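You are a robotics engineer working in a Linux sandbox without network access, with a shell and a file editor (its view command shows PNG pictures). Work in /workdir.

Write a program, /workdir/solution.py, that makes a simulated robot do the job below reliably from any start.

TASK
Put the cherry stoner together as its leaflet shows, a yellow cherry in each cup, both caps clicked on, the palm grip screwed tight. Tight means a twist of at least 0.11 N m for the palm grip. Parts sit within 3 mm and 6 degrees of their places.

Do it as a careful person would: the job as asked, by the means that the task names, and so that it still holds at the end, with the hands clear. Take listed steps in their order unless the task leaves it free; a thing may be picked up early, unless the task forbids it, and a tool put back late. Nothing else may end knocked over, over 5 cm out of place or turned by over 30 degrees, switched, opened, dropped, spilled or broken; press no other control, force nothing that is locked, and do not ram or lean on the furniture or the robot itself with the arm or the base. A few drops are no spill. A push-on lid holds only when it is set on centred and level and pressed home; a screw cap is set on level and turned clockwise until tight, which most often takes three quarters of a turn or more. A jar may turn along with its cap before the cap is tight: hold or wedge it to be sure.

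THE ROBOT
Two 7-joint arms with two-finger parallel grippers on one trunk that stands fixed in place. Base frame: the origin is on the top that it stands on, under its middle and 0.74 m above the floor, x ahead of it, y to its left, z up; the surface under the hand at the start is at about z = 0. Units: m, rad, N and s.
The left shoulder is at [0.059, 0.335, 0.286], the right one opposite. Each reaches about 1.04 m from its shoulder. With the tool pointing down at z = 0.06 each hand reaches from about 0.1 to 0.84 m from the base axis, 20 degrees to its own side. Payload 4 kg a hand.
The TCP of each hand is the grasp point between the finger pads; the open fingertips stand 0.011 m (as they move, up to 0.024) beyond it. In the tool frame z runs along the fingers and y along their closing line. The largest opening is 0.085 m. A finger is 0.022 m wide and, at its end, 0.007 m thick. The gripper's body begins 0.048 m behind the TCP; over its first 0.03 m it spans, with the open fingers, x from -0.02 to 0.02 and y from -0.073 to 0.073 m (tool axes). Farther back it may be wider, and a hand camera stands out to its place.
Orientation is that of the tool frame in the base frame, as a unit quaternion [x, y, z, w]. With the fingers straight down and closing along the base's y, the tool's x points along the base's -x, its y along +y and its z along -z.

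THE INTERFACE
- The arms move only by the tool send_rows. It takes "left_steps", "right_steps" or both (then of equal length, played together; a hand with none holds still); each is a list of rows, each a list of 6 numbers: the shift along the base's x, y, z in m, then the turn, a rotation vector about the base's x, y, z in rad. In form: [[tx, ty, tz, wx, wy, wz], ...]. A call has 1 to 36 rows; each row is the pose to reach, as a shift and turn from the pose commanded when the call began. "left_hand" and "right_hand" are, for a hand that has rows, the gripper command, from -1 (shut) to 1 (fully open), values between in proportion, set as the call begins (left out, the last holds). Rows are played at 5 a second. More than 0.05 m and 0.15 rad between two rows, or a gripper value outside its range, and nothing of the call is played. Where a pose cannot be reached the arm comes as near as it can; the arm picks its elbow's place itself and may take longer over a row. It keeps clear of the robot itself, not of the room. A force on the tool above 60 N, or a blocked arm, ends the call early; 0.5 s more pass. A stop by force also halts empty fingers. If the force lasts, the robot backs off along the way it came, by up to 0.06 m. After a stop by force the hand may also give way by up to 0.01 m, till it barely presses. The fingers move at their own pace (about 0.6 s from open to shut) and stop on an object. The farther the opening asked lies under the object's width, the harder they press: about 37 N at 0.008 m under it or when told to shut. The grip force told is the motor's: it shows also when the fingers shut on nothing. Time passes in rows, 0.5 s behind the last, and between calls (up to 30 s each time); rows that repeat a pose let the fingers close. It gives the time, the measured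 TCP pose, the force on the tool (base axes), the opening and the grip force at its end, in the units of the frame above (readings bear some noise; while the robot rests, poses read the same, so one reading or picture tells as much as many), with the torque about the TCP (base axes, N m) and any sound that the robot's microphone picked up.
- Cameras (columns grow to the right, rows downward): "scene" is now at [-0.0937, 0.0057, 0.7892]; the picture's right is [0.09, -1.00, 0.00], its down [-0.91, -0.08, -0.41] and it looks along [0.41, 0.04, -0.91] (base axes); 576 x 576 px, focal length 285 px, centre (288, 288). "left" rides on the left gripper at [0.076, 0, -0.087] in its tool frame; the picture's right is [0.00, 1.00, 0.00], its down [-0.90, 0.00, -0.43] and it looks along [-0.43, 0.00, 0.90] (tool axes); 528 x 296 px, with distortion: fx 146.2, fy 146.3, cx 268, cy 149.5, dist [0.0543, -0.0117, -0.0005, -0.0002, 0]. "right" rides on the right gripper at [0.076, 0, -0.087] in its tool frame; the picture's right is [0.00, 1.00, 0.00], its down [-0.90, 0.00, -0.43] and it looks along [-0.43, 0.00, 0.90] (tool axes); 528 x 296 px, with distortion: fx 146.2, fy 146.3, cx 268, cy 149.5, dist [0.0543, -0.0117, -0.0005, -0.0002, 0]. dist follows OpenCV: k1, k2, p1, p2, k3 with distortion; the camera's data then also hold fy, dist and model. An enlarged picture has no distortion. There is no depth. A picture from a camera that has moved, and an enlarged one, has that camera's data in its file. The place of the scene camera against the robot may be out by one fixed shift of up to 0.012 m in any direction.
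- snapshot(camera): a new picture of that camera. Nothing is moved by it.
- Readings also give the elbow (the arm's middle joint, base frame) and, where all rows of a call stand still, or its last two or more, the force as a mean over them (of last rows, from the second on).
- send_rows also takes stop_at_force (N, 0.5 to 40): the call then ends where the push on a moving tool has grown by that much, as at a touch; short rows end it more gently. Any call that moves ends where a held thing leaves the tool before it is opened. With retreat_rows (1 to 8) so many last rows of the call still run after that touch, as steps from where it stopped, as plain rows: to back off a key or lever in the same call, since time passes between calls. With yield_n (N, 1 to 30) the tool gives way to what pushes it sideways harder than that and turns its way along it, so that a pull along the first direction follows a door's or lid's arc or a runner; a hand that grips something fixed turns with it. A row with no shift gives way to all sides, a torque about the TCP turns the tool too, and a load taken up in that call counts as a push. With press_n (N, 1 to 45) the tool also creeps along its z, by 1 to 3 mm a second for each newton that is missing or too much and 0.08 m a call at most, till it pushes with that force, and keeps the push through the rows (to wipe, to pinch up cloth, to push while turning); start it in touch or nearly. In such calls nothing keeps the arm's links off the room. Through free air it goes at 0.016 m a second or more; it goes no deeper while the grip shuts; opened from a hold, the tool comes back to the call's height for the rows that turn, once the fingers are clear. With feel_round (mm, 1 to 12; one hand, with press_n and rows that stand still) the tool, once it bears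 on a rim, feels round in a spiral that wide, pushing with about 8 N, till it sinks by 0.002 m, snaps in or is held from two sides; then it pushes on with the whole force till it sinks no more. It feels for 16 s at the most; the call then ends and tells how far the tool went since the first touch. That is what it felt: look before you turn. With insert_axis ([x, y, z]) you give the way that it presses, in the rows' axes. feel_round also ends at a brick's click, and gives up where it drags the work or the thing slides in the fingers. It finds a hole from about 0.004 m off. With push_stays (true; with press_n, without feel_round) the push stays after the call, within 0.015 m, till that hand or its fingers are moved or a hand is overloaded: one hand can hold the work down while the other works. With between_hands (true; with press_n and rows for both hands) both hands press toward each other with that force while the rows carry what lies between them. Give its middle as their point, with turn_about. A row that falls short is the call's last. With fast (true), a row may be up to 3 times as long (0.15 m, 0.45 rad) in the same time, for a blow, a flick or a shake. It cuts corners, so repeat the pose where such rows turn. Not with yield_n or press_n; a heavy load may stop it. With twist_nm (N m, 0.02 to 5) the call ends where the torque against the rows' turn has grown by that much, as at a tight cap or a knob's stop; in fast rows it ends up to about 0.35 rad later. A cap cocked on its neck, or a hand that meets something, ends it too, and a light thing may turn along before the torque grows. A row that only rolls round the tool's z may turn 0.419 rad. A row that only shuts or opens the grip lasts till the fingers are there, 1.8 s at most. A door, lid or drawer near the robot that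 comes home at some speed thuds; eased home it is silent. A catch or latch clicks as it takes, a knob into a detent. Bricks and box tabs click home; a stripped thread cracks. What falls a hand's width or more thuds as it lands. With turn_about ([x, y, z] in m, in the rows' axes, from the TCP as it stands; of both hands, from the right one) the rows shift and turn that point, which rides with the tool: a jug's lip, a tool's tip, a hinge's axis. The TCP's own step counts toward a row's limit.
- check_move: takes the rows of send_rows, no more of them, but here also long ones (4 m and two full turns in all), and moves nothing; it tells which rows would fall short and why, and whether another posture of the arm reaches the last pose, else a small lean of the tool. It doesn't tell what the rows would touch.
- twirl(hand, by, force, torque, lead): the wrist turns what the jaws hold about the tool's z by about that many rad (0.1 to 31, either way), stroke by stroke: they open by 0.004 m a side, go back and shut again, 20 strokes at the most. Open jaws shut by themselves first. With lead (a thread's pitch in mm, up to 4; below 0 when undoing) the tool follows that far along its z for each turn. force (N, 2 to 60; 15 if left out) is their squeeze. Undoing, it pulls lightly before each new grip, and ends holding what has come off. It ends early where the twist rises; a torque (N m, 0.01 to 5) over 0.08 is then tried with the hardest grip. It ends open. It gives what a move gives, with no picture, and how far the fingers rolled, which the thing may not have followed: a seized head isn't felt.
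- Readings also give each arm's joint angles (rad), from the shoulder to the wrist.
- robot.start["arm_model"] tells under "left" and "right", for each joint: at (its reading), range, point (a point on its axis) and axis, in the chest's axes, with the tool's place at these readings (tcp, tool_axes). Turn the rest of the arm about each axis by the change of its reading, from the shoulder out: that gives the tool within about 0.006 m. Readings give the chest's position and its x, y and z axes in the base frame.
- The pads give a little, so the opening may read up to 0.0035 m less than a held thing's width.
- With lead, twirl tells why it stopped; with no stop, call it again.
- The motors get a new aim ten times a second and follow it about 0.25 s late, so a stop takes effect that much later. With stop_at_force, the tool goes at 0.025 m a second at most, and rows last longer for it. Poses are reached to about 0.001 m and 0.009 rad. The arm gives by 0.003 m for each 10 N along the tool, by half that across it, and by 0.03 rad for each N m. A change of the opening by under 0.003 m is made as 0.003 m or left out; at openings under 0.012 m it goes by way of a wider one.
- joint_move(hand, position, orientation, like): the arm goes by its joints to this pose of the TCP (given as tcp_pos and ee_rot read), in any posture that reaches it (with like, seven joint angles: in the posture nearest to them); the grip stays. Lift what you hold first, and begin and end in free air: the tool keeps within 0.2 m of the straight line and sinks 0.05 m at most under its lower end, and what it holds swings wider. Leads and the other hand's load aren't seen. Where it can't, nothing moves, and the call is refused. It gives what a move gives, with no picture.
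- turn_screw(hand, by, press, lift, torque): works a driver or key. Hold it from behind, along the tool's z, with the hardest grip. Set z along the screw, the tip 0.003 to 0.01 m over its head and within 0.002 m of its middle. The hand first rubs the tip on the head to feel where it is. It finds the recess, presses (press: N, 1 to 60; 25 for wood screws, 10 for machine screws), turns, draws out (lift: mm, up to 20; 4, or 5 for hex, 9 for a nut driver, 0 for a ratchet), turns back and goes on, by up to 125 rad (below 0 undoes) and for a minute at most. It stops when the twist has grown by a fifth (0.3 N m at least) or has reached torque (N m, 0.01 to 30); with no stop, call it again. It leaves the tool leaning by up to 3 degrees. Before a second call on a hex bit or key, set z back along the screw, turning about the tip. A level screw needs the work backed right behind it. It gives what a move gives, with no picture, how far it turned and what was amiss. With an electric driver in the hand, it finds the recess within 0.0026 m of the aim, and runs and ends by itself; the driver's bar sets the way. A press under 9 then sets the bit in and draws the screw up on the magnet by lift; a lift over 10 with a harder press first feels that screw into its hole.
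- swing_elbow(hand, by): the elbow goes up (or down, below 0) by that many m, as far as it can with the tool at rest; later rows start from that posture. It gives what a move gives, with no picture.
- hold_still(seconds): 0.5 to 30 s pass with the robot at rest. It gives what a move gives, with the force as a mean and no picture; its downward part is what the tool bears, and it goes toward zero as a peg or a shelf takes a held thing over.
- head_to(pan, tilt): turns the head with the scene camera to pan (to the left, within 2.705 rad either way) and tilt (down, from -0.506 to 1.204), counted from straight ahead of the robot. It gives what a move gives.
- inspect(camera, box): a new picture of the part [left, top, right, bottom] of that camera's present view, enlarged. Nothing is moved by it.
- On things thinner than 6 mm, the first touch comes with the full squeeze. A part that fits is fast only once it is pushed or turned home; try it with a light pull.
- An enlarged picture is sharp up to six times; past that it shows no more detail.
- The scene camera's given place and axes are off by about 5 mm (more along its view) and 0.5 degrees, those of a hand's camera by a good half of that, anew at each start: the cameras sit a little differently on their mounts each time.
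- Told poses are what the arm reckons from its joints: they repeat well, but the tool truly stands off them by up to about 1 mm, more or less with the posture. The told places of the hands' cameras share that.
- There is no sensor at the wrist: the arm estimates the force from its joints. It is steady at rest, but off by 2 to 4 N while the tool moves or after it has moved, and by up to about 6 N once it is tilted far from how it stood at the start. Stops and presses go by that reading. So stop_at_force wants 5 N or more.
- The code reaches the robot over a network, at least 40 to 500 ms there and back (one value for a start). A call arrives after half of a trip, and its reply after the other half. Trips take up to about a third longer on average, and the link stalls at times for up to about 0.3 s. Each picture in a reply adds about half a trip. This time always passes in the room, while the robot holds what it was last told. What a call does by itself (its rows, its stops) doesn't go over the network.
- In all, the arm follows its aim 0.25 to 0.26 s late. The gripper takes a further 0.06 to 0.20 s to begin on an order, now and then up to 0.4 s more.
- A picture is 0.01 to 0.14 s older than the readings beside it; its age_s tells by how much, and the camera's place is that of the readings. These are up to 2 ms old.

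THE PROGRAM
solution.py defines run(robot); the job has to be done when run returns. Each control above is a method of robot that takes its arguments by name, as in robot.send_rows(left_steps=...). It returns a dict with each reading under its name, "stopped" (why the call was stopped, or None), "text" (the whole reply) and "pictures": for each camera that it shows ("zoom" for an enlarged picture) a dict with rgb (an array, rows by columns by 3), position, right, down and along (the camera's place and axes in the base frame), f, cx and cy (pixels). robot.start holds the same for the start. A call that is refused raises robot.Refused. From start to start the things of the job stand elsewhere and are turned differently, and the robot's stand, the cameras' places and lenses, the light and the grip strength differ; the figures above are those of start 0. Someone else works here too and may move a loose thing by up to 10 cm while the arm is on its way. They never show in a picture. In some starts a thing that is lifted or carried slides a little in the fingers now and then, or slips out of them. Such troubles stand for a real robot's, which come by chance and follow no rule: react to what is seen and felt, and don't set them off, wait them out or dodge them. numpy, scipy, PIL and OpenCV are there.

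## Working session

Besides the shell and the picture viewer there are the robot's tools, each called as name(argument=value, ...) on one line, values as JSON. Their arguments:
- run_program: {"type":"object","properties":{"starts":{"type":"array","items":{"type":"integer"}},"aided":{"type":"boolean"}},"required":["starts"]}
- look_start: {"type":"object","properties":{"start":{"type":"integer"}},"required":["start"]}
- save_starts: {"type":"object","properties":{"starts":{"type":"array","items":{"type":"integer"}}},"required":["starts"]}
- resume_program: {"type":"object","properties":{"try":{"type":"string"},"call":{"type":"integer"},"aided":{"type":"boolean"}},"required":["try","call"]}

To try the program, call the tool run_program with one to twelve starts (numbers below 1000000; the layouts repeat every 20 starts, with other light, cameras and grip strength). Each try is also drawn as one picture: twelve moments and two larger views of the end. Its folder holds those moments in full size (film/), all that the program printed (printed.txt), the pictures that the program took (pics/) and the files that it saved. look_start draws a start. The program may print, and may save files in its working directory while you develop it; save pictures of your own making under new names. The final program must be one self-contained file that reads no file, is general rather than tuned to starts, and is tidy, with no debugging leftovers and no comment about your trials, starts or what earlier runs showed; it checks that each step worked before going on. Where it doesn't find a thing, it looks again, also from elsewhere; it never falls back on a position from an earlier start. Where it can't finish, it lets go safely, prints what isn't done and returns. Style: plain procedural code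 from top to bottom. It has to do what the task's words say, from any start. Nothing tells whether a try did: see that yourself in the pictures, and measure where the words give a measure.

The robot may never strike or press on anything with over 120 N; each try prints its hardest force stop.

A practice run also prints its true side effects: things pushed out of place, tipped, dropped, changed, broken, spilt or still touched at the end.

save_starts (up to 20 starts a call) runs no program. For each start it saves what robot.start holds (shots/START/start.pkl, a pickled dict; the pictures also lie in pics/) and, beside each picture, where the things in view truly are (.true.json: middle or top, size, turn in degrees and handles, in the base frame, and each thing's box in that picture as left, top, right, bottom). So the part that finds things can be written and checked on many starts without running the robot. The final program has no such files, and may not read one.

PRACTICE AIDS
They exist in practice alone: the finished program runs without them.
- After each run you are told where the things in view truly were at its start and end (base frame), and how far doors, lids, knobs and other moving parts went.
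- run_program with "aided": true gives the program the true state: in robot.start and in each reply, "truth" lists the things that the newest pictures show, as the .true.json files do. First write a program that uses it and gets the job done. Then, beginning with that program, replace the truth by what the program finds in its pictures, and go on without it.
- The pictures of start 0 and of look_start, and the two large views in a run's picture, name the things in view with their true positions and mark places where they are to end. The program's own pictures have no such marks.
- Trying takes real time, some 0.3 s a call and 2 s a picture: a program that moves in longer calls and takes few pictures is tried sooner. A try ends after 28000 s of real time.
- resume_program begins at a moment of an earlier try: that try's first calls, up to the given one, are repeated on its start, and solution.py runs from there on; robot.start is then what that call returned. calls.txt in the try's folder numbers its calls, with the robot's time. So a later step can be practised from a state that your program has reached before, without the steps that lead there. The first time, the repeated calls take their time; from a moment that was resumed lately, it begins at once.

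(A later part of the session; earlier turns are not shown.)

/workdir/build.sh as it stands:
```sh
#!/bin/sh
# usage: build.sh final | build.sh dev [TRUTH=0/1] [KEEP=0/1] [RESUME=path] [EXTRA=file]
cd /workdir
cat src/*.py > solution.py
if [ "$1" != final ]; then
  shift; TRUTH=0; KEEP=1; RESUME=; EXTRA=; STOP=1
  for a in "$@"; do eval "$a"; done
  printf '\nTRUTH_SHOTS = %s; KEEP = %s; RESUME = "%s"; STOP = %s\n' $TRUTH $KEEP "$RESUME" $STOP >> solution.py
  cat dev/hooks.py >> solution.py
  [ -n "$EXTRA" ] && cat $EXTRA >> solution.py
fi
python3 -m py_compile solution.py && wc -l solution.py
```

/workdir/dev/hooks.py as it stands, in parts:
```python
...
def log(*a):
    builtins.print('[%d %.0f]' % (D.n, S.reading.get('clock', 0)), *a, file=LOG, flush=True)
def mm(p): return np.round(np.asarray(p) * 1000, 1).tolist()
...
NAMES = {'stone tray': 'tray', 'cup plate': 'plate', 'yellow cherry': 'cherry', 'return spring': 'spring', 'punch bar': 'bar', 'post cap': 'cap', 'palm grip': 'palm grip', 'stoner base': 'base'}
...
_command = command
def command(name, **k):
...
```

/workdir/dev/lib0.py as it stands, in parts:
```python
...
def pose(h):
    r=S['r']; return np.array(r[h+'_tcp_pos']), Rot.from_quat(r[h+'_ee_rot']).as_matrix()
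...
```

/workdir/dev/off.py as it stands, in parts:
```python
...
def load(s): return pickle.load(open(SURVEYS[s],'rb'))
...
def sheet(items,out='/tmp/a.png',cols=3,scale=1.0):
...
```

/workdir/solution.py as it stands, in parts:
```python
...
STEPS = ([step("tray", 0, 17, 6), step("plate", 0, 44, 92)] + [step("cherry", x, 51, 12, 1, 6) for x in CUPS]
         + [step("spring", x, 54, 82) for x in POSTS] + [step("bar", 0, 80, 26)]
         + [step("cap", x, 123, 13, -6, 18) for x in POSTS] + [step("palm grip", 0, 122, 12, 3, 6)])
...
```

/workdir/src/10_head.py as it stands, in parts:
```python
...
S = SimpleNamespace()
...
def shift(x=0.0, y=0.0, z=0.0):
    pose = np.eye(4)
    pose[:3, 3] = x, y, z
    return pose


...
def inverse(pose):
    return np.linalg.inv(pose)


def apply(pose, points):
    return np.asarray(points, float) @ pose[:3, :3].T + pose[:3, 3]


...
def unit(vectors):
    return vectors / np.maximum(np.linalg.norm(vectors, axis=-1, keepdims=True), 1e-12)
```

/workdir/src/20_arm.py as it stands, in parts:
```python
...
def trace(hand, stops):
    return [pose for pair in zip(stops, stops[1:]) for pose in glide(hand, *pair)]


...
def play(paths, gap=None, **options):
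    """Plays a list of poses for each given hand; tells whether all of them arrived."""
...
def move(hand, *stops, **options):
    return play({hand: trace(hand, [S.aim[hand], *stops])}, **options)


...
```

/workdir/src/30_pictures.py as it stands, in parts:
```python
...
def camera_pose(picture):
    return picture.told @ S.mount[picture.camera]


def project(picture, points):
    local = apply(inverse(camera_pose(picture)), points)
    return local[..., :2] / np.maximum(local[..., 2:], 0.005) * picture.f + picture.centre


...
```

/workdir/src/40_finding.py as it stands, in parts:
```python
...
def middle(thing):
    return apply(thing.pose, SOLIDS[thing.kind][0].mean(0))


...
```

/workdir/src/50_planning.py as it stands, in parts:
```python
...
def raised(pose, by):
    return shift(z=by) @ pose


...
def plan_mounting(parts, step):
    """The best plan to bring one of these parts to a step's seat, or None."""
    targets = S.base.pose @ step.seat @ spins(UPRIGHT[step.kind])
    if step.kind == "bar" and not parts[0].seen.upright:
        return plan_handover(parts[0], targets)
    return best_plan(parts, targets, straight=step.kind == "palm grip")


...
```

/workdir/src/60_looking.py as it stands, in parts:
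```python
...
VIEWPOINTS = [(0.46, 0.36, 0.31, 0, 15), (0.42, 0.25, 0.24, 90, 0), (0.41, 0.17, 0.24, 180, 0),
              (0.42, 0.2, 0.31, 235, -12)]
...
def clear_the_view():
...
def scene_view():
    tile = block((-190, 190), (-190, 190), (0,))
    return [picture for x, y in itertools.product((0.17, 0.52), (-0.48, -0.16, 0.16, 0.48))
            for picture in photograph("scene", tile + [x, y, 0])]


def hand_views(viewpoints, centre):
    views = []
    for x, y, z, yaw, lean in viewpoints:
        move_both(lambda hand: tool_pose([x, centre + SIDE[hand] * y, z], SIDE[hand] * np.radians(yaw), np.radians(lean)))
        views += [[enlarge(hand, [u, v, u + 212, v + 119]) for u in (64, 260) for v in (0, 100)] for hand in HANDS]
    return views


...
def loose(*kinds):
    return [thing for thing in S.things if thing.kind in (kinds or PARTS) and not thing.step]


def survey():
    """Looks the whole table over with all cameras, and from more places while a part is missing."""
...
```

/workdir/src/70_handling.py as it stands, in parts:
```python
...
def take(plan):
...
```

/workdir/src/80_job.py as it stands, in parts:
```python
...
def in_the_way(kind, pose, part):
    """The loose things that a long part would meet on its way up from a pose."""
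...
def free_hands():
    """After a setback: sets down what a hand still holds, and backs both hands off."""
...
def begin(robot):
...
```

```bash
cd /workdir && cat > dev/drop.py <<'E'

def save_views(name, pictures):
    pickle.dump(dict(mount=S.mount, truth=[t for c in ('scene',) for t in _command('snapshot', camera=c).get('truth', [])], things=[(t.kind, t.pose) for t in S.things],
        pictures=[dict(camera=p.camera, rgb=cv2.imencode('.png', p.rgb)[1], told=p.told, f=p.f, centre=p.centre, clear=np.packbits(p.clear), wood=p.wood) for p in pictures]), open(name, 'wb'))
def experiment(robot):
    global take_stock
    begin(robot); survey()
    rng = np.random.default_rng(int(S.base.pose[0, 3] * 1e7))
    order = [t for k in ('palm grip', 'cap', 'spring') for t in loose(k)] + loose('cherry')[:3] + loose('tray') + loose('plate') + loose('bar')
    for thing in order:
        try:
            step = rng.choice([s for s in STEPS if s.kind == thing.kind])
            if not thing.seen.upright: continue
            plan = plan_mounting([thing], step)
            if not plan or in_the_way(thing.kind, thing.pose, thing): continue
            take(plan); hand = plan.hand
            a = S.aim[hand]; b = raised(a, rng.uniform(0.0, 0.10)); move(hand, b)
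            d = unit((S.base.pose[:3, 3] - b[:3, 3]) * [1, 1, 0])
            c = shift(*d * 0.09) @ raised(b, 0.0 if b[2, 3] > 0.19 else 0.05)
            play({hand: trace(hand, [b, c])}, gap=plan.way.width + 0.012)
            S.load[hand] = None; move(hand, raised(S.aim[hand], max(0, 0.25 - S.aim[hand][2, 3]))); command('hold_still', seconds=2)
            L = [t for cam in ('scene', hand) for t in _command('snapshot', camera=cam).get('truth', []) if NAMES.get(t['name']) == thing.kind]
            others = [o for o in S.things if o.kind == thing.kind and o is not thing]
            L = [t for t in L if all(np.linalg.norm(t['centre'][:2] - middle(o)[:2]) > 0.008 for o in others)]
            t = min(L, key=lambda t: np.linalg.norm(t['centre'][:2] - b[:2, 3])) if L else None
            log('DROP', thing.kind, 'from', mm(b[:3, 3]), '->', t and (mm(t['centre']), 'tilt', t['tilt'], 'dist %.0f' % (1000 * np.linalg.norm(t['centre'][:2] - b[:2, 3]))))
            if t: thing.pose = shift(*(t['centre'] - middle(thing))) @ thing.pose
        except Setback as e:
            log('PRINT', e); free_hands()
    clear_the_view()
    views = [scene_view()] + hand_views(VIEWPOINTS, np.clip(S.base.pose[1, 3], -0.2, 0.2))
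    clear_the_view()
    save_views('after.pkl', sum(views, []))
E
./build.sh dev TRUTH=0 STOP=9 KEEP=1 EXTRA=dev/drop.py
```

```text
1743 solution.py
```

run_program(starts=[20,21,25,27,28,31], aided=true)

```text
start 20: the program ran to its end; ended at 385 s after 231 calls; force stops 0; side effects: none; picture: runs/020_start20/film.png
truly, at the start (base frame, m): stone tray middle [0.463, 0.284, 0.012], turned -103.0 degrees; cup plate middle [0.253, -0.02, 0.005], turned -90.0 degrees; yellow cherry middle [0.288, -0.007, 0.012], turned -93.0 degrees; yellow cherry middle [0.383, 0.297, 0.012], turned -138.0 degrees; yellow cherry middle [0.27, -0.06, 0.022], turned 40.0 degrees; yellow cherry middle [0.123, 0.23, 0.012], turned 119.0 degrees; yellow cherry middle [0.271, -0.134, 0.022], turned 75.0 degrees; yellow cherry middle [0.17, 0.094, 0.012], turned -156.0 degrees; return spring middle [0.283, -0.334, 0.028], turned -68.0 degrees; return spring middle [0.271, -0.173, 0.028], turned -133.0 degrees; punch bar middle [0.486, -0.016, 0.037], turned 84.0 degrees; post cap middle [0.142, -0.027, 0.01], turned -132.0 degrees; post cap middle [0.48, -0.299, 0.01], turned 25.0 degrees; palm grip middle [0.149, -0.148, 0.017], turned 62.0 degrees; cherry holder middle [0.318, 0.24, 0.007], turned -90.0 degrees; punch bar holder middle [0.49, 0.015, 0.023], turned -96.0 degrees
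truly, at the end (base frame, m): stone tray middle [0.456, 0.257, 0.012], turned -103.0 degrees; cup plate middle [0.253, -0.02, 0.005], turned -90.0 degrees; yellow cherry middle [0.291, -0.012, 0.012], turned -94.0 degrees; yellow cherry middle [0.381, 0.275, 0.012], turned 154.0 degrees; yellow cherry middle [0.27, -0.06, 0.022], turned 40.0 degrees; yellow cherry middle [0.123, 0.23, 0.012], turned 119.0 degrees; yellow cherry middle [0.261, -0.115, 0.022], turned 50.0 degrees; yellow cherry middle [0.222, 0.066, 0.012], turned -123.0 degrees; return spring middle [0.288, -0.299, 0.028], turned -99.0 degrees; return spring middle [0.302, -0.106, 0.007], turned 8.0 degrees; punch bar middle [0.432, -0.009, 0.012], turned 88.0 degrees; post cap middle [0.263, 0.0, 0.018], turned -62.0 degrees; post cap middle [0.499, -0.394, 0.01], turned 9.0 degrees; palm grip middle [0.177, -0.126, 0.017], turned -166.0 degrees; blue chive pot middle [0.438, -0.535, 0.057], turned -90.0 degrees; orange basil pot middle [0.388, -0.445, 0.046], turned -90.0 degrees

start 21: the program ran to its end; ended at 357 s after 226 calls; force stops 0; side effects: none; picture: runs/020_start21/film.png
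truly, at the start (base frame, m): stone tray middle [0.398, 0.295, 0.012], turned -90.0 degrees; cup plate middle [0.19, 0.068, 0.005], turned 78.0 degrees; yellow cherry middle [0.492, 0.27, 0.012], turned -115.0 degrees; yellow cherry middle [0.039, 0.165, 0.012], turned 116.0 degrees; yellow cherry middle [0.134, 0.28, 0.012], turned 179.0 degrees; yellow cherry middle [0.183, 0.329, 0.012], turned -35.0 degrees; yellow cherry middle [0.343, 0.263, 0.012], turned 173.0 degrees; yellow cherry middle [0.201, 0.077, 0.022], turned -120.0 degrees; return spring middle [0.163, -0.099, 0.007], turned -12.0 degrees; return spring middle [0.333, -0.316, 0.028], turned 171.0 degrees; punch bar middle [0.415, 0.011, 0.037], turned -82.0 degrees; post cap middle [0.155, -0.183, 0.01], turned 62.0 degrees; post cap middle [0.159, -0.309, 0.01], turned 141.0 degrees; palm grip middle [0.212, -0.134, 0.017], turned -164.0 degrees; spring holder middle [0.378, -0.22, 0.016], turned -90.0 degrees; cherry stoner leaflet middle [0.578, -0.005, 0.133], turned -89.0 degrees
truly, at the end (base frame, m): stone tray middle [0.384, 0.286, 0.012], turned -90.0 degrees; cup plate middle [0.19, 0.068, 0.005], turned 78.0 degrees; yellow cherry middle [0.452, 0.212, 0.012], turned 46.0 degrees; yellow cherry middle [0.039, 0.165, 0.012], turned 116.0 degrees; yellow cherry middle [0.155, 0.247, 0.012], turned -171.0 degrees; yellow cherry middle [0.191, 0.316, 0.012], turned -39.0 degrees; yellow cherry middle [0.343, 0.263, 0.012], turned 173.0 degrees; yellow cherry middle [0.201, 0.077, 0.022], turned -120.0 degrees; return spring middle [0.163, -0.099, 0.007], turned -12.0 degrees; return spring middle [0.304, -0.278, 0.007], turned -123.0 degrees; punch bar middle [0.415, 0.01, 0.037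], turned -81.0 degrees; post cap middle [0.055, -0.193, 0.009], turned 107.0 degrees; post cap middle [0.269, -0.173, 0.009], turned -164.0 degrees; palm grip middle [0.199, -0.12, 0.017], turned 162.0 degrees; blue chive pot middle [0.388, -0.485, 0.057], turned -90.0 degrees; herb planter leaflet middle [0.597, -0.71, 0.133], turned -90.0 degrees

start 25: the program ran to its end; ended at 339 s after 238 calls; force stops 0; side effects: none; picture: runs/020_start25/film.png
truly, at the start (base frame, m): stone tray middle [0.496, 0.321, 0.012], turned 3.0 degrees; cup plate middle [0.261, -0.017, 0.005], turned -92.0 degrees; yellow cherry middle [0.398, 0.251, 0.012], turned 95.0 degrees; yellow cherry middle [0.2, -0.004, 0.012], turned -74.0 degrees; yellow cherry middle [0.188, 0.059, 0.012], turned 18.0 degrees; yellow cherry middle [0.259, -0.065, 0.019], turned -73.0 degrees; yellow cherry middle [0.191, -0.098, 0.012], turned 60.0 degrees; yellow cherry middle [0.214, 0.159, 0.012], turned -13.0 degrees; return spring middle [0.161, -0.189, 0.028], turned 155.0 degrees; return spring middle [0.165, -0.276, 0.028], turned 138.0 degrees; punch bar middle [0.448, 0.058, 0.037], turned -93.0 degrees; post cap middle [0.512, -0.379, 0.01], turned 101.0 degrees; post cap middle [0.287, -0.342, 0.01], turned 50.0 degrees; palm grip middle [0.313, -0.254, 0.017], turned -118.0 degrees; cherry stoner leaflet middle [0.6, -0.008, 0.133], turned -90.0 degrees; punch bar holder middle [0.448, 0.058, 0.023], turned -93.0 degrees
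truly, at the end (base frame, m): stone tray middle [0.496, 0.323, 0.012], turned 5.0 degrees; cup plate middle [0.261, -0.017, 0.005], turned -92.0 degrees; yellow cherry middle [0.397, 0.244, 0.012], turned 96.0 degrees; yellow cherry middle [0.2, -0.004, 0.012], turned -74.0 degrees; yellow cherry middle [0.188, 0.059, 0.012], turned 18.0 degrees; yellow cherry middle [0.276, -0.061, 0.022], turned -69.0 degrees; yellow cherry middle [0.166, -0.068, 0.012], turned 120.0 degrees; yellow cherry middle [0.214, 0.159, 0.012], turned -13.0 degrees; return spring middle [0.163, -0.179, 0.028], turned 170.0 degrees; return spring middle [0.188, -0.235, 0.007], turned 155.0 degrees; punch bar middle [0.441, 0.052, 0.04], turned -89.0 degrees; post cap middle [0.289, -0.33, 0.01], turned 54.0 degrees; palm grip middle [0.292, -0.262, 0.017], turned 67.0 degrees; blue chive pot middle [0.438, -0.535, 0.057], turned -90.0 degrees; yellow thyme pot middle [0.298, -0.53, 0.044], turned -90.0 degrees; orange basil pot middle [0.388, -0.445, 0.046], turned -90.0 degrees

start 27: the program ran to its end; ended at 311 s after 236 calls; force stops 0; side effects: none; picture: runs/020_start27/film.png
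truly, at the start (base frame, m): stone tray middle [0.479, 0.259, 0.012], turned 90.0 degrees; cup plate middle [0.253, -0.02, 0.005], turned -90.0 degrees; yellow cherry middle [0.413, 0.204, 0.012], turned -179.0 degrees; yellow cherry middle [0.286, 0.055, 0.012], turned 4.0 degrees; yellow cherry middle [0.193, -0.054, 0.012], turned 171.0 degrees; yellow cherry middle [0.143, 0.09, 0.012], turned 125.0 degrees; yellow cherry middle [0.29, 0.35, 0.012], turned 160.0 degrees; yellow cherry middle [0.177, -0.009, 0.012], turned -131.0 degrees; return spring middle [0.174, -0.275, 0.028], turned -155.0 degrees; return spring middle [0.214, -0.336, 0.028], turned 169.0 degrees; punch bar middle [0.497, 0.011, 0.037], turned -94.0 degrees; post cap middle [0.501, -0.208, 0.01], turned 125.0 degrees; post cap middle [0.281, -0.264, 0.01], turned -104.0 degrees; palm grip middle [0.216, -0.197, 0.017], turned -33.0 degrees; cherry holder middle [0.318, 0.24, 0.007], turned -90.0 degrees; stoner base middle [0.358, -0.02, 0.068], turned -90.0 degrees
truly, at the end (base frame, m): stone tray middle [0.468, 0.227, 0.012], turned 89.0 degrees; cup plate middle [0.246, 0.015, 0.005], turned -90.0 degrees; yellow cherry middle [0.406, 0.173, 0.012], turned 176.0 degrees; yellow cherry middle [0.296, 0.044, 0.012], turned 4.0 degrees; yellow cherry middle [0.193, -0.054, 0.012], turned 171.0 degrees; yellow cherry middle [0.143, 0.09, 0.012], turned 125.0 degrees; yellow cherry middle [0.3, 0.361, 0.012], turned 161.0 degrees; yellow cherry middle [0.177, -0.009, 0.012], turned -131.0 degrees; return spring middle [0.196, -0.247, 0.028], turned -138.0 degrees; return spring middle [0.215, -0.376, 0.007], turned -165.0 degrees; punch bar middle [0.474, 0.011, 0.025], turned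 -95.0 degrees; post cap middle [0.495, -0.201, 0.01], turned 102.0 degrees; post cap middle [0.326, -0.496, 0.01], turned -65.0 degrees; palm grip middle [0.212, -0.306, 0.017], turned -36.0 degrees; blue chive pot middle [0.438, -0.535, 0.057], turned -90.0 degrees; orange basil pot middle [0.388, -0.445, 0.046], turned -90.0 degrees

start 28: the program ran to its end; ended at 403 s after 227 calls; force stops 0; side effects: none; picture: runs/020_start28/film.png
truly, at the start (base frame, m): stone tray middle [0.434, 0.245, 0.012], turned -85.0 degrees; cup plate middle [0.253, -0.02, 0.005], turned -90.0 degrees; yellow cherry middle [0.062, 0.229, 0.012], turned -166.0 degrees; yellow cherry middle [0.17, 0.007, 0.012], turned -88.0 degrees; yellow cherry middle [0.179, 0.114, 0.012], turned -171.0 degrees; yellow cherry middle [0.208, 0.24, 0.012], turned 111.0 degrees; yellow cherry middle [0.263, 0.369, 0.012], turned 100.0 degrees; yellow cherry middle [0.262, 0.065, 0.022], turned 118.0 degrees; return spring middle [0.29, -0.013, 0.028], turned -16.0 degrees; return spring middle [0.217, -0.09, 0.028], turned -85.0 degrees; punch bar middle [0.448, -0.019, 0.037], turned -88.0 degrees; post cap middle [0.314, -0.244, 0.01], turned 35.0 degrees; post cap middle [0.248, -0.255, 0.01], turned 14.0 degrees; palm grip middle [0.256, -0.368, 0.017], turned -164.0 degrees; stoner base middle [0.358, -0.02, 0.068], turned -90.0 degrees; punch bar holder middle [0.448, -0.019, 0.023], turned -88.0 degrees
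truly, at the end (base frame, m): stone tray middle [0.427, 0.226, 0.012], turned -85.0 degrees; cup plate middle [0.253, -0.02, 0.005], turned -90.0 degrees; yellow cherry middle [0.062, 0.229, 0.012], turned -166.0 degrees; yellow cherry middle [0.17, 0.007, 0.012], turned -88.0 degrees; yellow cherry middle [0.179, 0.114, 0.012], turned -171.0 degrees; yellow cherry middle [0.237, 0.163, 0.012], turned -174.0 degrees; yellow cherry middle [0.289, 0.328, 0.012], turned -61.0 degrees; yellow cherry middle [0.264, 0.062, 0.022], turned 118.0 degrees; return spring middle [0.284, -0.014, 0.014], turned -46.0 degrees; return spring middle [0.187, -0.113, 0.007], turned -49.0 degrees; punch bar middle [0.479, -0.022, 0.041], turned -111.0 degrees; post cap middle [0.318, -0.216, 0.01], turned 37.0 degrees; post cap middle [0.262, -0.229, 0.01], turned 25.0 degrees; palm grip middle [0.256, -0.368, 0.017], turned -164.0 degrees; blue chive pot middle [0.438, -0.535, 0.057], turned -90.0 degrees; yellow thyme pot middle [0.298, -0.53, 0.044], turned -90.0 degrees

start 31: the program ran to its end; ended at 379 s after 245 calls; force stops 0; side effects: stoner fruit on the floor; stoner plate was dropped, not set down; stoner bar was dropped, not set down; stoner tray was dropped, not set down; picture: runs/020_start31/film.png
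truly, at the start (base frame, m): stone tray middle [0.613, 0.3, 0.012], turned -156.0 degrees; cup plate middle [0.269, -0.069, 0.005], turned -86.0 degrees; yellow cherry middle [0.278, 0.12, 0.012], turned 158.0 degrees; yellow cherry middle [0.122, 0.111, 0.012], turned -10.0 degrees; yellow cherry middle [0.239, 0.237, 0.012], turned -62.0 degrees; yellow cherry middle [0.148, 0.284, 0.012], turned 74.0 degrees; yellow cherry middle [0.445, 0.245, 0.012], turned -143.0 degrees; yellow cherry middle [0.143, 0.048, 0.012], turned 86.0 degrees; return spring middle [0.202, -0.069, 0.028], turned 48.0 degrees; return spring middle [0.256, -0.144, 0.038], turned -72.0 degrees; punch bar middle [0.485, -0.013, 0.037], turned -92.0 degrees; post cap middle [0.277, -0.242, 0.01], turned 159.0 degrees; post cap middle [0.156, -0.279, 0.01], turned -118.0 degrees; palm grip middle [0.282, -0.296, 0.017], turned -157.0 degrees; cherry stoner leaflet middle [0.625, -0.052, 0.133], turned -90.0 degrees; spring holder middle [0.428, -0.27, 0.016], turned -90.0 degrees
truly, at the end (base frame, m): stone tray middle [0.599, 0.286, 0.012], turned -156.0 degrees; cup plate middle [0.279, -0.058, 0.005], turned -87.0 degrees; yellow cherry middle [0.277, 0.112, 0.012], turned 151.0 degrees; yellow cherry middle [0.122, 0.111, 0.012], turned -10.0 degrees; yellow cherry middle [0.148, 0.284, 0.012], turned 74.0 degrees; yellow cherry middle [0.143, 0.048, 0.012], turned 86.0 degrees; return spring middle [0.237, -0.058, 0.028], turned 61.0 degrees; return spring middle [0.219, -0.158, 0.007], turned 95.0 degrees; punch bar middle [0.429, -0.005, 0.01], turned -90.0 degrees; post cap middle [0.253, -0.38, 0.009], turned 165.0 degrees; post cap middle [0.166, -0.342, 0.01], turned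 -127.0 degrees; palm grip middle [0.335, -0.203, 0.017], turned 93.0 degrees; blue chive pot middle [0.438, -0.535, 0.057], turned -90.0 degrees; yellow thyme pot middle [0.298, -0.53, 0.044], turned -90.0 degrees; orange basil pot middle [0.388, -0.445, 0.046], turned -90.0 degrees; planter tank middle [0.433, -0.76, 0.034], turned -90.0 degrees
```

```bash
cd /workdir; for r in runs/020_*; do echo $r; grep -h "DROP\|PRINT\|Traceback\|FAILED" $r/log.txt | cut -d' ' -f3- | cut -c1-140; done; grep -h "  grip" runs/020_*/log.txt | cut -d' ' -f5-13 | sort | head -70
```

```text
runs/020_start20
DROP palm grip from [150.0, -148.3, 154.9] -> ([177.0, -126.0, 17.0], 'tilt', 180, 'dist 35')
  confirm FAILED cap match 0.06 moved [-1.1, 0.3, 0.2] turned [-0.0, -0.0, 0.0] (1 pics to #45)
PRINT the cap is not where it was
DROP cap from [142.8, -26.7, 139.0] -> ([263.0, 0.0, 18.0], 'tilt', 90, 'dist 123')
DROP spring from [283.6, -323.2, 211.6] -> ([288.0, -299.0, 28.0], 'tilt', 0, 'dist 25')
DROP spring from [271.6, -172.7, 223.6] -> ([302.0, -106.0, 7.0], 'tilt', 90, 'dist 73')
DROP cherry from [387.9, 296.5, 124.2] -> ([381.0, 275.0, 12.0], 'tilt', 120, 'dist 23')
DROP cherry from [287.5, -6.9, 132.1] -> ([291.0, -12.0, 12.0], 'tilt', 24, 'dist 6')
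DROP cherry from [168.9, 93.7, 148.7] -> ([222.0, 66.0, 12.0], 'tilt', 82, 'dist 60')
DROP tray from [463.3, 284.2, 133.8] -> ([456.0, 257.0, 12.0], 'tilt', 0, 'dist 28')
DROP bar from [485.8, -16.3, 207.4] -> ([432.0, -9.0, 12.0], 'tilt', 90, 'dist 54')
runs/020_start21
DROP palm grip from [211.0, -133.7, 122.4] -> ([199.0, -120.0, 17.0], 'tilt', 63, 'dist 18')
DROP cap from [153.0, -182.6, 117.4] -> ([55.0, -193.0, 9.0], 'tilt', 90, 'dist 99')
DROP cap from [176.1, -289.9, 165.2] -> ([269.0, -173.0, 9.0], 'tilt', 90, 'dist 149')
DROP spring from [338.0, -304.7, 146.7] -> ([304.0, -278.0, 7.0], 'tilt', 90, 'dist 43')
DROP cherry from [490.4, 269.8, 162.4] -> ([452.0, 212.0, 12.0], 'tilt', 126, 'dist 69')
DROP cherry from [193.9, 321.6, 163.7] -> ([191.0, 316.0, 12.0], 'tilt', 135, 'dist 6')
DROP cherry from [152.2, 261.5, 130.3] -> ([155.0, 247.0, 12.0], 'tilt', 35, 'dist 15')
DROP tray from [396.5, 295.2, 133.6] -> ([384.0, 286.0, 12.0], 'tilt', 0, 'dist 16')
DROP bar from [415.4, 11.6, 148.2] -> ([415.0, 10.0, 37.0], 'tilt', 0, 'dist 2')
runs/020_start25
DROP palm grip from [315.2, -254.0, 168.0] -> ([292.0, -262.0, 17.0], 'tilt', 63, 'dist 25')
DROP cap from [511.1, -379.1, 189.7] -> ([526.0, -234.0, 10.0], 'tilt', 180, 'dist 146')
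DROP cap from [288.0, -328.9, 102.5] -> ([289.0, -330.0, 10.0], 'tilt', 0, 'dist 1')
DROP spring from [173.9, -267.0, 137.6] -> ([188.0, -235.0, 7.0], 'tilt', 90, 'dist 35')
DROP spring from [162.4, -188.8, 178.0] -> ([163.0, -179.0, 28.0], 'tilt', 0, 'dist 10')
DROP cherry from [399.8, 251.2, 127.4] -> ([397.0, 244.0, 12.0], 'tilt', 14, 'dist 8')
DROP cherry from [259.6, -65.4, 116.6] -> ([276.0, -61.0, 22.0], 'tilt', 69, 'dist 17')
DROP cherry from [192.6, -97.8, 129.7] -> ([166.0, -68.0, 12.0], 'tilt', 98, 'dist 40')
PRINT the tray is not properly in the fingers
DROP bar from [448.7, 57.9, 169.3] -> ([441.0, 52.0, 40.0], 'tilt', 2, 'dist 10')
runs/020_start27
DROP palm grip from [219.4, -196.5, 131.6] -> ([212.0, -306.0, 17.0], 'tilt', 0, 'dist 110')
DROP cap from [283.3, -262.8, 192.2] -> ([326.0, -496.0, 10.0], 'tilt', 0, 'dist 237')
DROP cap from [501.0, -208.8, 139.5] -> ([495.0, -201.0, 10.0], 'tilt', 0, 'dist 10')
  confirm FAILED spring match 0.05 moved [-0.2, -1.9, -0.0] turned [-0.0, -0.0, 0.0] (1 pics to #50)
PRINT the spring is not where it was
DROP spring from [183.0, -267.1, 132.8] -> ([196.0, -247.0, 28.0], 'tilt', 0, 'dist 24')
DROP cherry from [414.7, 205.0, 112.3] -> ([406.0, 173.0, 12.0], 'tilt', 69, 'dist 33')
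DROP cherry from [303.5, 373.0, 116.9] -> ([300.0, 361.0, 12.0], 'tilt', 17, 'dist 12')
DROP cherry from [293.2, 55.6, 182.7] -> ([296.0, 44.0, 12.0], 'tilt', 10, 'dist 12')
DROP tray from [480.1, 261.2, 110.7] -> ([468.0, 227.0, 12.0], 'tilt', 0, 'dist 36')
  confirm FAILED plate match 0.97 moved [-6.6, 3.4, 0.2] turned [0.0, 0.0, -0.3] (2 pics to #70)
PRINT the plate is not where it was
DROP bar from [498.4, 13.0, 173.7] -> ([474.0, 11.0, 25.0], 'tilt', 90, 'dist 24')
runs/020_start28
DROP cap from [245.1, -254.9, 149.3] -> ([262.0, -229.0, 10.0], 'tilt', 0, 'dist 31')
DROP cap from [310.9, -244.5, 105.4] -> ([318.0, -216.0, 10.0], 'tilt', 0, 'dist 29')
DROP spring from [215.8, -90.7, 186.8] -> ([187.0, -113.0, 7.0], 'tilt', 90, 'dist 36')
DROP spring from [290.4, -13.6, 176.2] -> ([284.0, -14.0, 14.0], 'tilt', 75, 'dist 6')
DROP cherry from [286.2, 375.2, 115.8] -> ([289.0, 328.0, 12.0], 'tilt', 110, 'dist 47')
DROP cherry from [208.0, 239.4, 198.3] -> ([237.0, 163.0, 12.0], 'tilt', 88, 'dist 82')
DROP cherry from [260.3, 64.9, 137.2] -> ([264.0, 62.0, 22.0], 'tilt', 6, 'dist 5')
DROP tray from [432.7, 244.3, 143.3] -> ([427.0, 226.0, 12.0], 'tilt', 0, 'dist 19')
DROP bar from [448.5, -18.9, 182.8] -> ([479.0, -22.0, 41.0], 'tilt', 157, 'dist 31')
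runs/020_start31
DROP palm grip from [283.8, -295.8, 189.2] -> ([335.0, -203.0, 17.0], 'tilt', 180, 'dist 106')
DROP cap from [278.9, -241.3, 104.3] -> ([253.0, -380.0, 9.0], 'tilt', 90, 'dist 141')
  confirm FAILED cap match 0.00 moved [-1.3, -0.2, 0.2] turned [-0.0, 0.0, 0.0] (1 pics to #48)
PRINT the cap is not where it was
DROP spring from [258.3, -143.0, 137.4] -> ([219.0, -158.0, 7.0], 'tilt', 90, 'dist 42')
DROP spring from [203.2, -68.1, 185.6] -> ([237.0, -58.0, 28.0], 'tilt', 0, 'dist 35')
DROP cherry from [445.4, 245.4, 189.8] -> ([433.0, 185.0, 12.0], 'tilt', 162, 'dist 62')
DROP cherry from [277.6, 120.0, 150.6] -> ([277.0, 112.0, 12.0], 'tilt', 36, 'dist 8')
DROP cherry from [238.3, 237.8, 157.5] -> ([-526.0, 94.0, -728.0], 'tilt', 133, 'dist 778')
DROP tray from [612.7, 301.2, 157.2] -> ([599.0, 286.0, 12.0], 'tilt', 0, 'dist 20')
DROP plate from [269.7, -94.4, 174.2] -> ([279.0, -58.0, 5.0], 'tilt', 0, 'dist 38')
DROP bar from [484.4, -12.8, 161.9] -> ([429.0, -5.0, 10.0], 'tilt', 71, 'dist 56')
grip cap match 0.48 moved [-1.0, 0.2, -0.1] turned
grip cap match 0.56 moved [-0.8, 0.1, -0.1] turned
grip cap match 0.56 moved [0.8, -0.1, -0.1] turned
grip cap match 0.58 moved [-0.2, 0.5, -0.1] turned
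grip cap match 0.61 moved [-1.3, -0.1, -0.1] turned
grip cap match 0.62 moved [-0.7, 0.5, -0.1] turned
grip cap match 0.62 moved [0.1, -0.6, -0.1] turned
grip cap match 0.63 moved [0.9, -0.5, 0.1] turned
grip cap match 0.64 moved [-0.3, -1.1, -0.1] turned
grip cap match 0.64 moved [0.1, -0.2, -0.1] turned
grip cherry match 0.55 moved [-0.4, 0.6, -0.1] turned
grip cherry match 0.56 moved [-1.2, -0.3, -0.1] turned
grip cherry match 0.58 moved [-0.3, -0.8, -0.0] turned
grip cherry match 0.59 moved [-0.2, -0.3, -0.1] turned
grip cherry match 0.59 moved [-0.2, 0.1, -0.0] turned
grip cherry match 0.59 moved [-0.5, -0.5, -0.1] turned
grip cherry match 0.59 moved [-0.8, 0.2, -0.1] turned
grip cherry match 0.61 moved [-0.1, -0.5, -0.1] turned
grip cherry match 0.61 moved [-0.2, 0.5, -0.1] turned
grip cherry match 0.61 moved [-0.8, 0.3, -0.1] turned
grip cherry match 0.63 moved [-0.6, -0.0, -0.1] turned
grip cherry match 0.64 moved [-0.6, -0.0, 0.1] turned
grip cherry match 0.64 moved [-0.7, 0.3, -0.1] turned
grip cherry match 0.67 moved [-1.3, -0.7, -0.1] turned
grip cherry match 0.67 moved [0.8, -0.4, -0.1] turned
grip cherry match 0.68 moved [-0.9, -1.4, 0.5] turned
grip cherry match 0.69 moved [-0.4, -0.2, -0.1] turned
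grip cherry match 0.69 moved [0.2, 0.4, -0.1] turned
grip palm grip match 0.79 moved [-0.0, 0.8, -0.0]
grip palm grip match 0.82 moved [-0.3, 0.6, -0.1]
grip palm grip match 0.82 moved [-0.5, 0.3, -0.1]
grip palm grip match 0.83 moved [-0.8, 0.3, -0.1]
grip palm grip match 0.83 moved [-1.1, -0.1, -0.1]
grip spring match 0.58 moved [-1.1, -0.7, -0.2] turned
grip spring match 0.59 moved [1.1, 0.2, -0.1] turned
grip spring match 0.63 moved [-0.3, -0.1, 0.0] turned
grip spring match 0.64 moved [-0.2, -0.8, -0.1] turned
grip spring match 0.65 moved [0.5, -0.1, -0.1] turned
grip spring match 0.70 moved [-0.5, -0.4, 0.0] turned
grip spring match 0.71 moved [-0.3, 0.3, -0.1] turned
grip spring match 0.71 moved [0.3, -0.1, -0.1] turned
grip spring match 0.74 moved [-0.7, 0.2, -0.0] turned
grip spring match 0.74 moved [-0.8, -0.8, 0.2] turned
```

```bash
cd /workdir && cat > dev/aft.py <<'E'
exec(open('/workdir/dev/off.py').read())
def after(s):
    d=pickle.load(open(glob.glob('runs/02*_start%d/after.pkl'%s)[-1],'rb')); S.mount=d['mount']; pics=[]
    for q in d['pictures']:
        rgb=cv2.imdecode(q['rgb'],cv2.IMREAD_COLOR)
        p=SimpleNamespace(camera=q['camera'],rgb=rgb,told=q['told'],f=q['f'],centre=q['centre'],wood=q['wood'],look=None)
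        p.clear=np.unpackbits(q['clear'])[:rgb.shape[0]*rgb.shape[1]].reshape(rgb.shape[:2])>0
        red, green, blue = cv2.split(np.log(cv2.GaussianBlur(p.rgb.astype(np.float32), (0, 0), 0.8) + 12))
        p.tints=(np.dstack([green, red - green, green - blue])-p.wood).astype(np.float32); pics.append(p)
    return pics,d['truth']
def crops(pics,c,r,n=8,pieces=None,size=190):
    out=[]
    for p in pics:
        loc=apply(inverse(camera_pose(p)),c)
        if loc[2]<0.05: continue
        u,v=project(p,c); h=r*p.f/loc[2]
        if h<u<p.rgb.shape[1]-h and h<v<p.rgb.shape[0]-h and p.clear[int(v),int(u)]:
            k=size/(2*h); M=np.array([[k,0,size/2-k*u],[0,k,size/2-k*v]])
            im=cv2.warpAffine(p.rgb,M,(size,size),flags=cv2.INTER_CUBIC)
            for q in pieces or []:
                uv=project(p,q)@M[:,:2].T+M[:,2]
                cv2.polylines(im,[cv2.convexHull((uv*16).round().astype(np.int32))],True,(0,255,0),1,cv2.LINE_AA,4)
            out.append((loc[2],p.camera[0],im))
    out.sort(key=lambda o:o[0]); out=out[:n]
    return [(o[1]+'%d'%(1000*o[0]),o[2]) for o in out]+[('',np.zeros((size,size,3),np.uint8))]*(n-len(out))
E
cat > /tmp/t.py <<'E'
exec(open('/workdir/dev/aft.py').read())
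items=[]
for s,c,r in ((20,(177,-126,17),.03),(21,(199,-120,17),.03),(20,(263,0,18),.02),(21,(269,-173,9),.02),(21,(55,-193,9),.02),(31,(253,-380,9),.02),(25,(526,-234,10),.02)):
    pics,t=after(s); items+=crops(pics,np.array(c)/1000,r)
sheet(items,cols=8)
E
python3 /tmp/t.py; grep -B8 "tray is not properly" runs/020_start25/log.txt | cut -c1-220
```

```text
[144 260]  plan tray left cost 0.27 (0, 0, 0) gap 66.0 from [497.7, 322.6, 0.0] to [358.3, -19.3, 43.7]
[145 267]    rows left 27 hand=0.55 -> [497.5, 322.7, 175.1] gap 66.5 F [1.7, -0.6, -1.3]  
[146 270]    rows left 2 stop=8.0 -> [497.9, 322.5, 96.6] gap 66.5 F [-0.1, -0.4, -1.2]  
[148 270]   confirm tray match 0.94 moved [-0.1, -1.2, -0.6] turned [-0.0, -0.0, -0.1] (2 pics to #66)
[149 274]    rows left 3 stop=8.0 -> [497.6, 321.1, 26.8] gap 66.5 F [0.1, -1.2, -0.1]  
[151 274]   confirm tray match 0.93 moved [-0.1, 0.1, -0.3] turned [0.0, -0.0, 0.0] (2 pics to #68)
[152 276]    rows left 1 hand=-1.0 -> [497.5, 321.1, 26.9] gap 47.9 F [0.0, -1.4, -0.1]  
[153 280]    rows left 2 stop=15 -> [497.6, 321.3, 97.4] gap 29.2 F [0.2, -1.8, -2.9]  {'stopped': 'stopped in r..: the held thing left the tool; ', 'stopped in row 2 (left hand)': 'the held thing left the tool; the comm
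[153 280] PRINT the tray is not properly in the fingers
```

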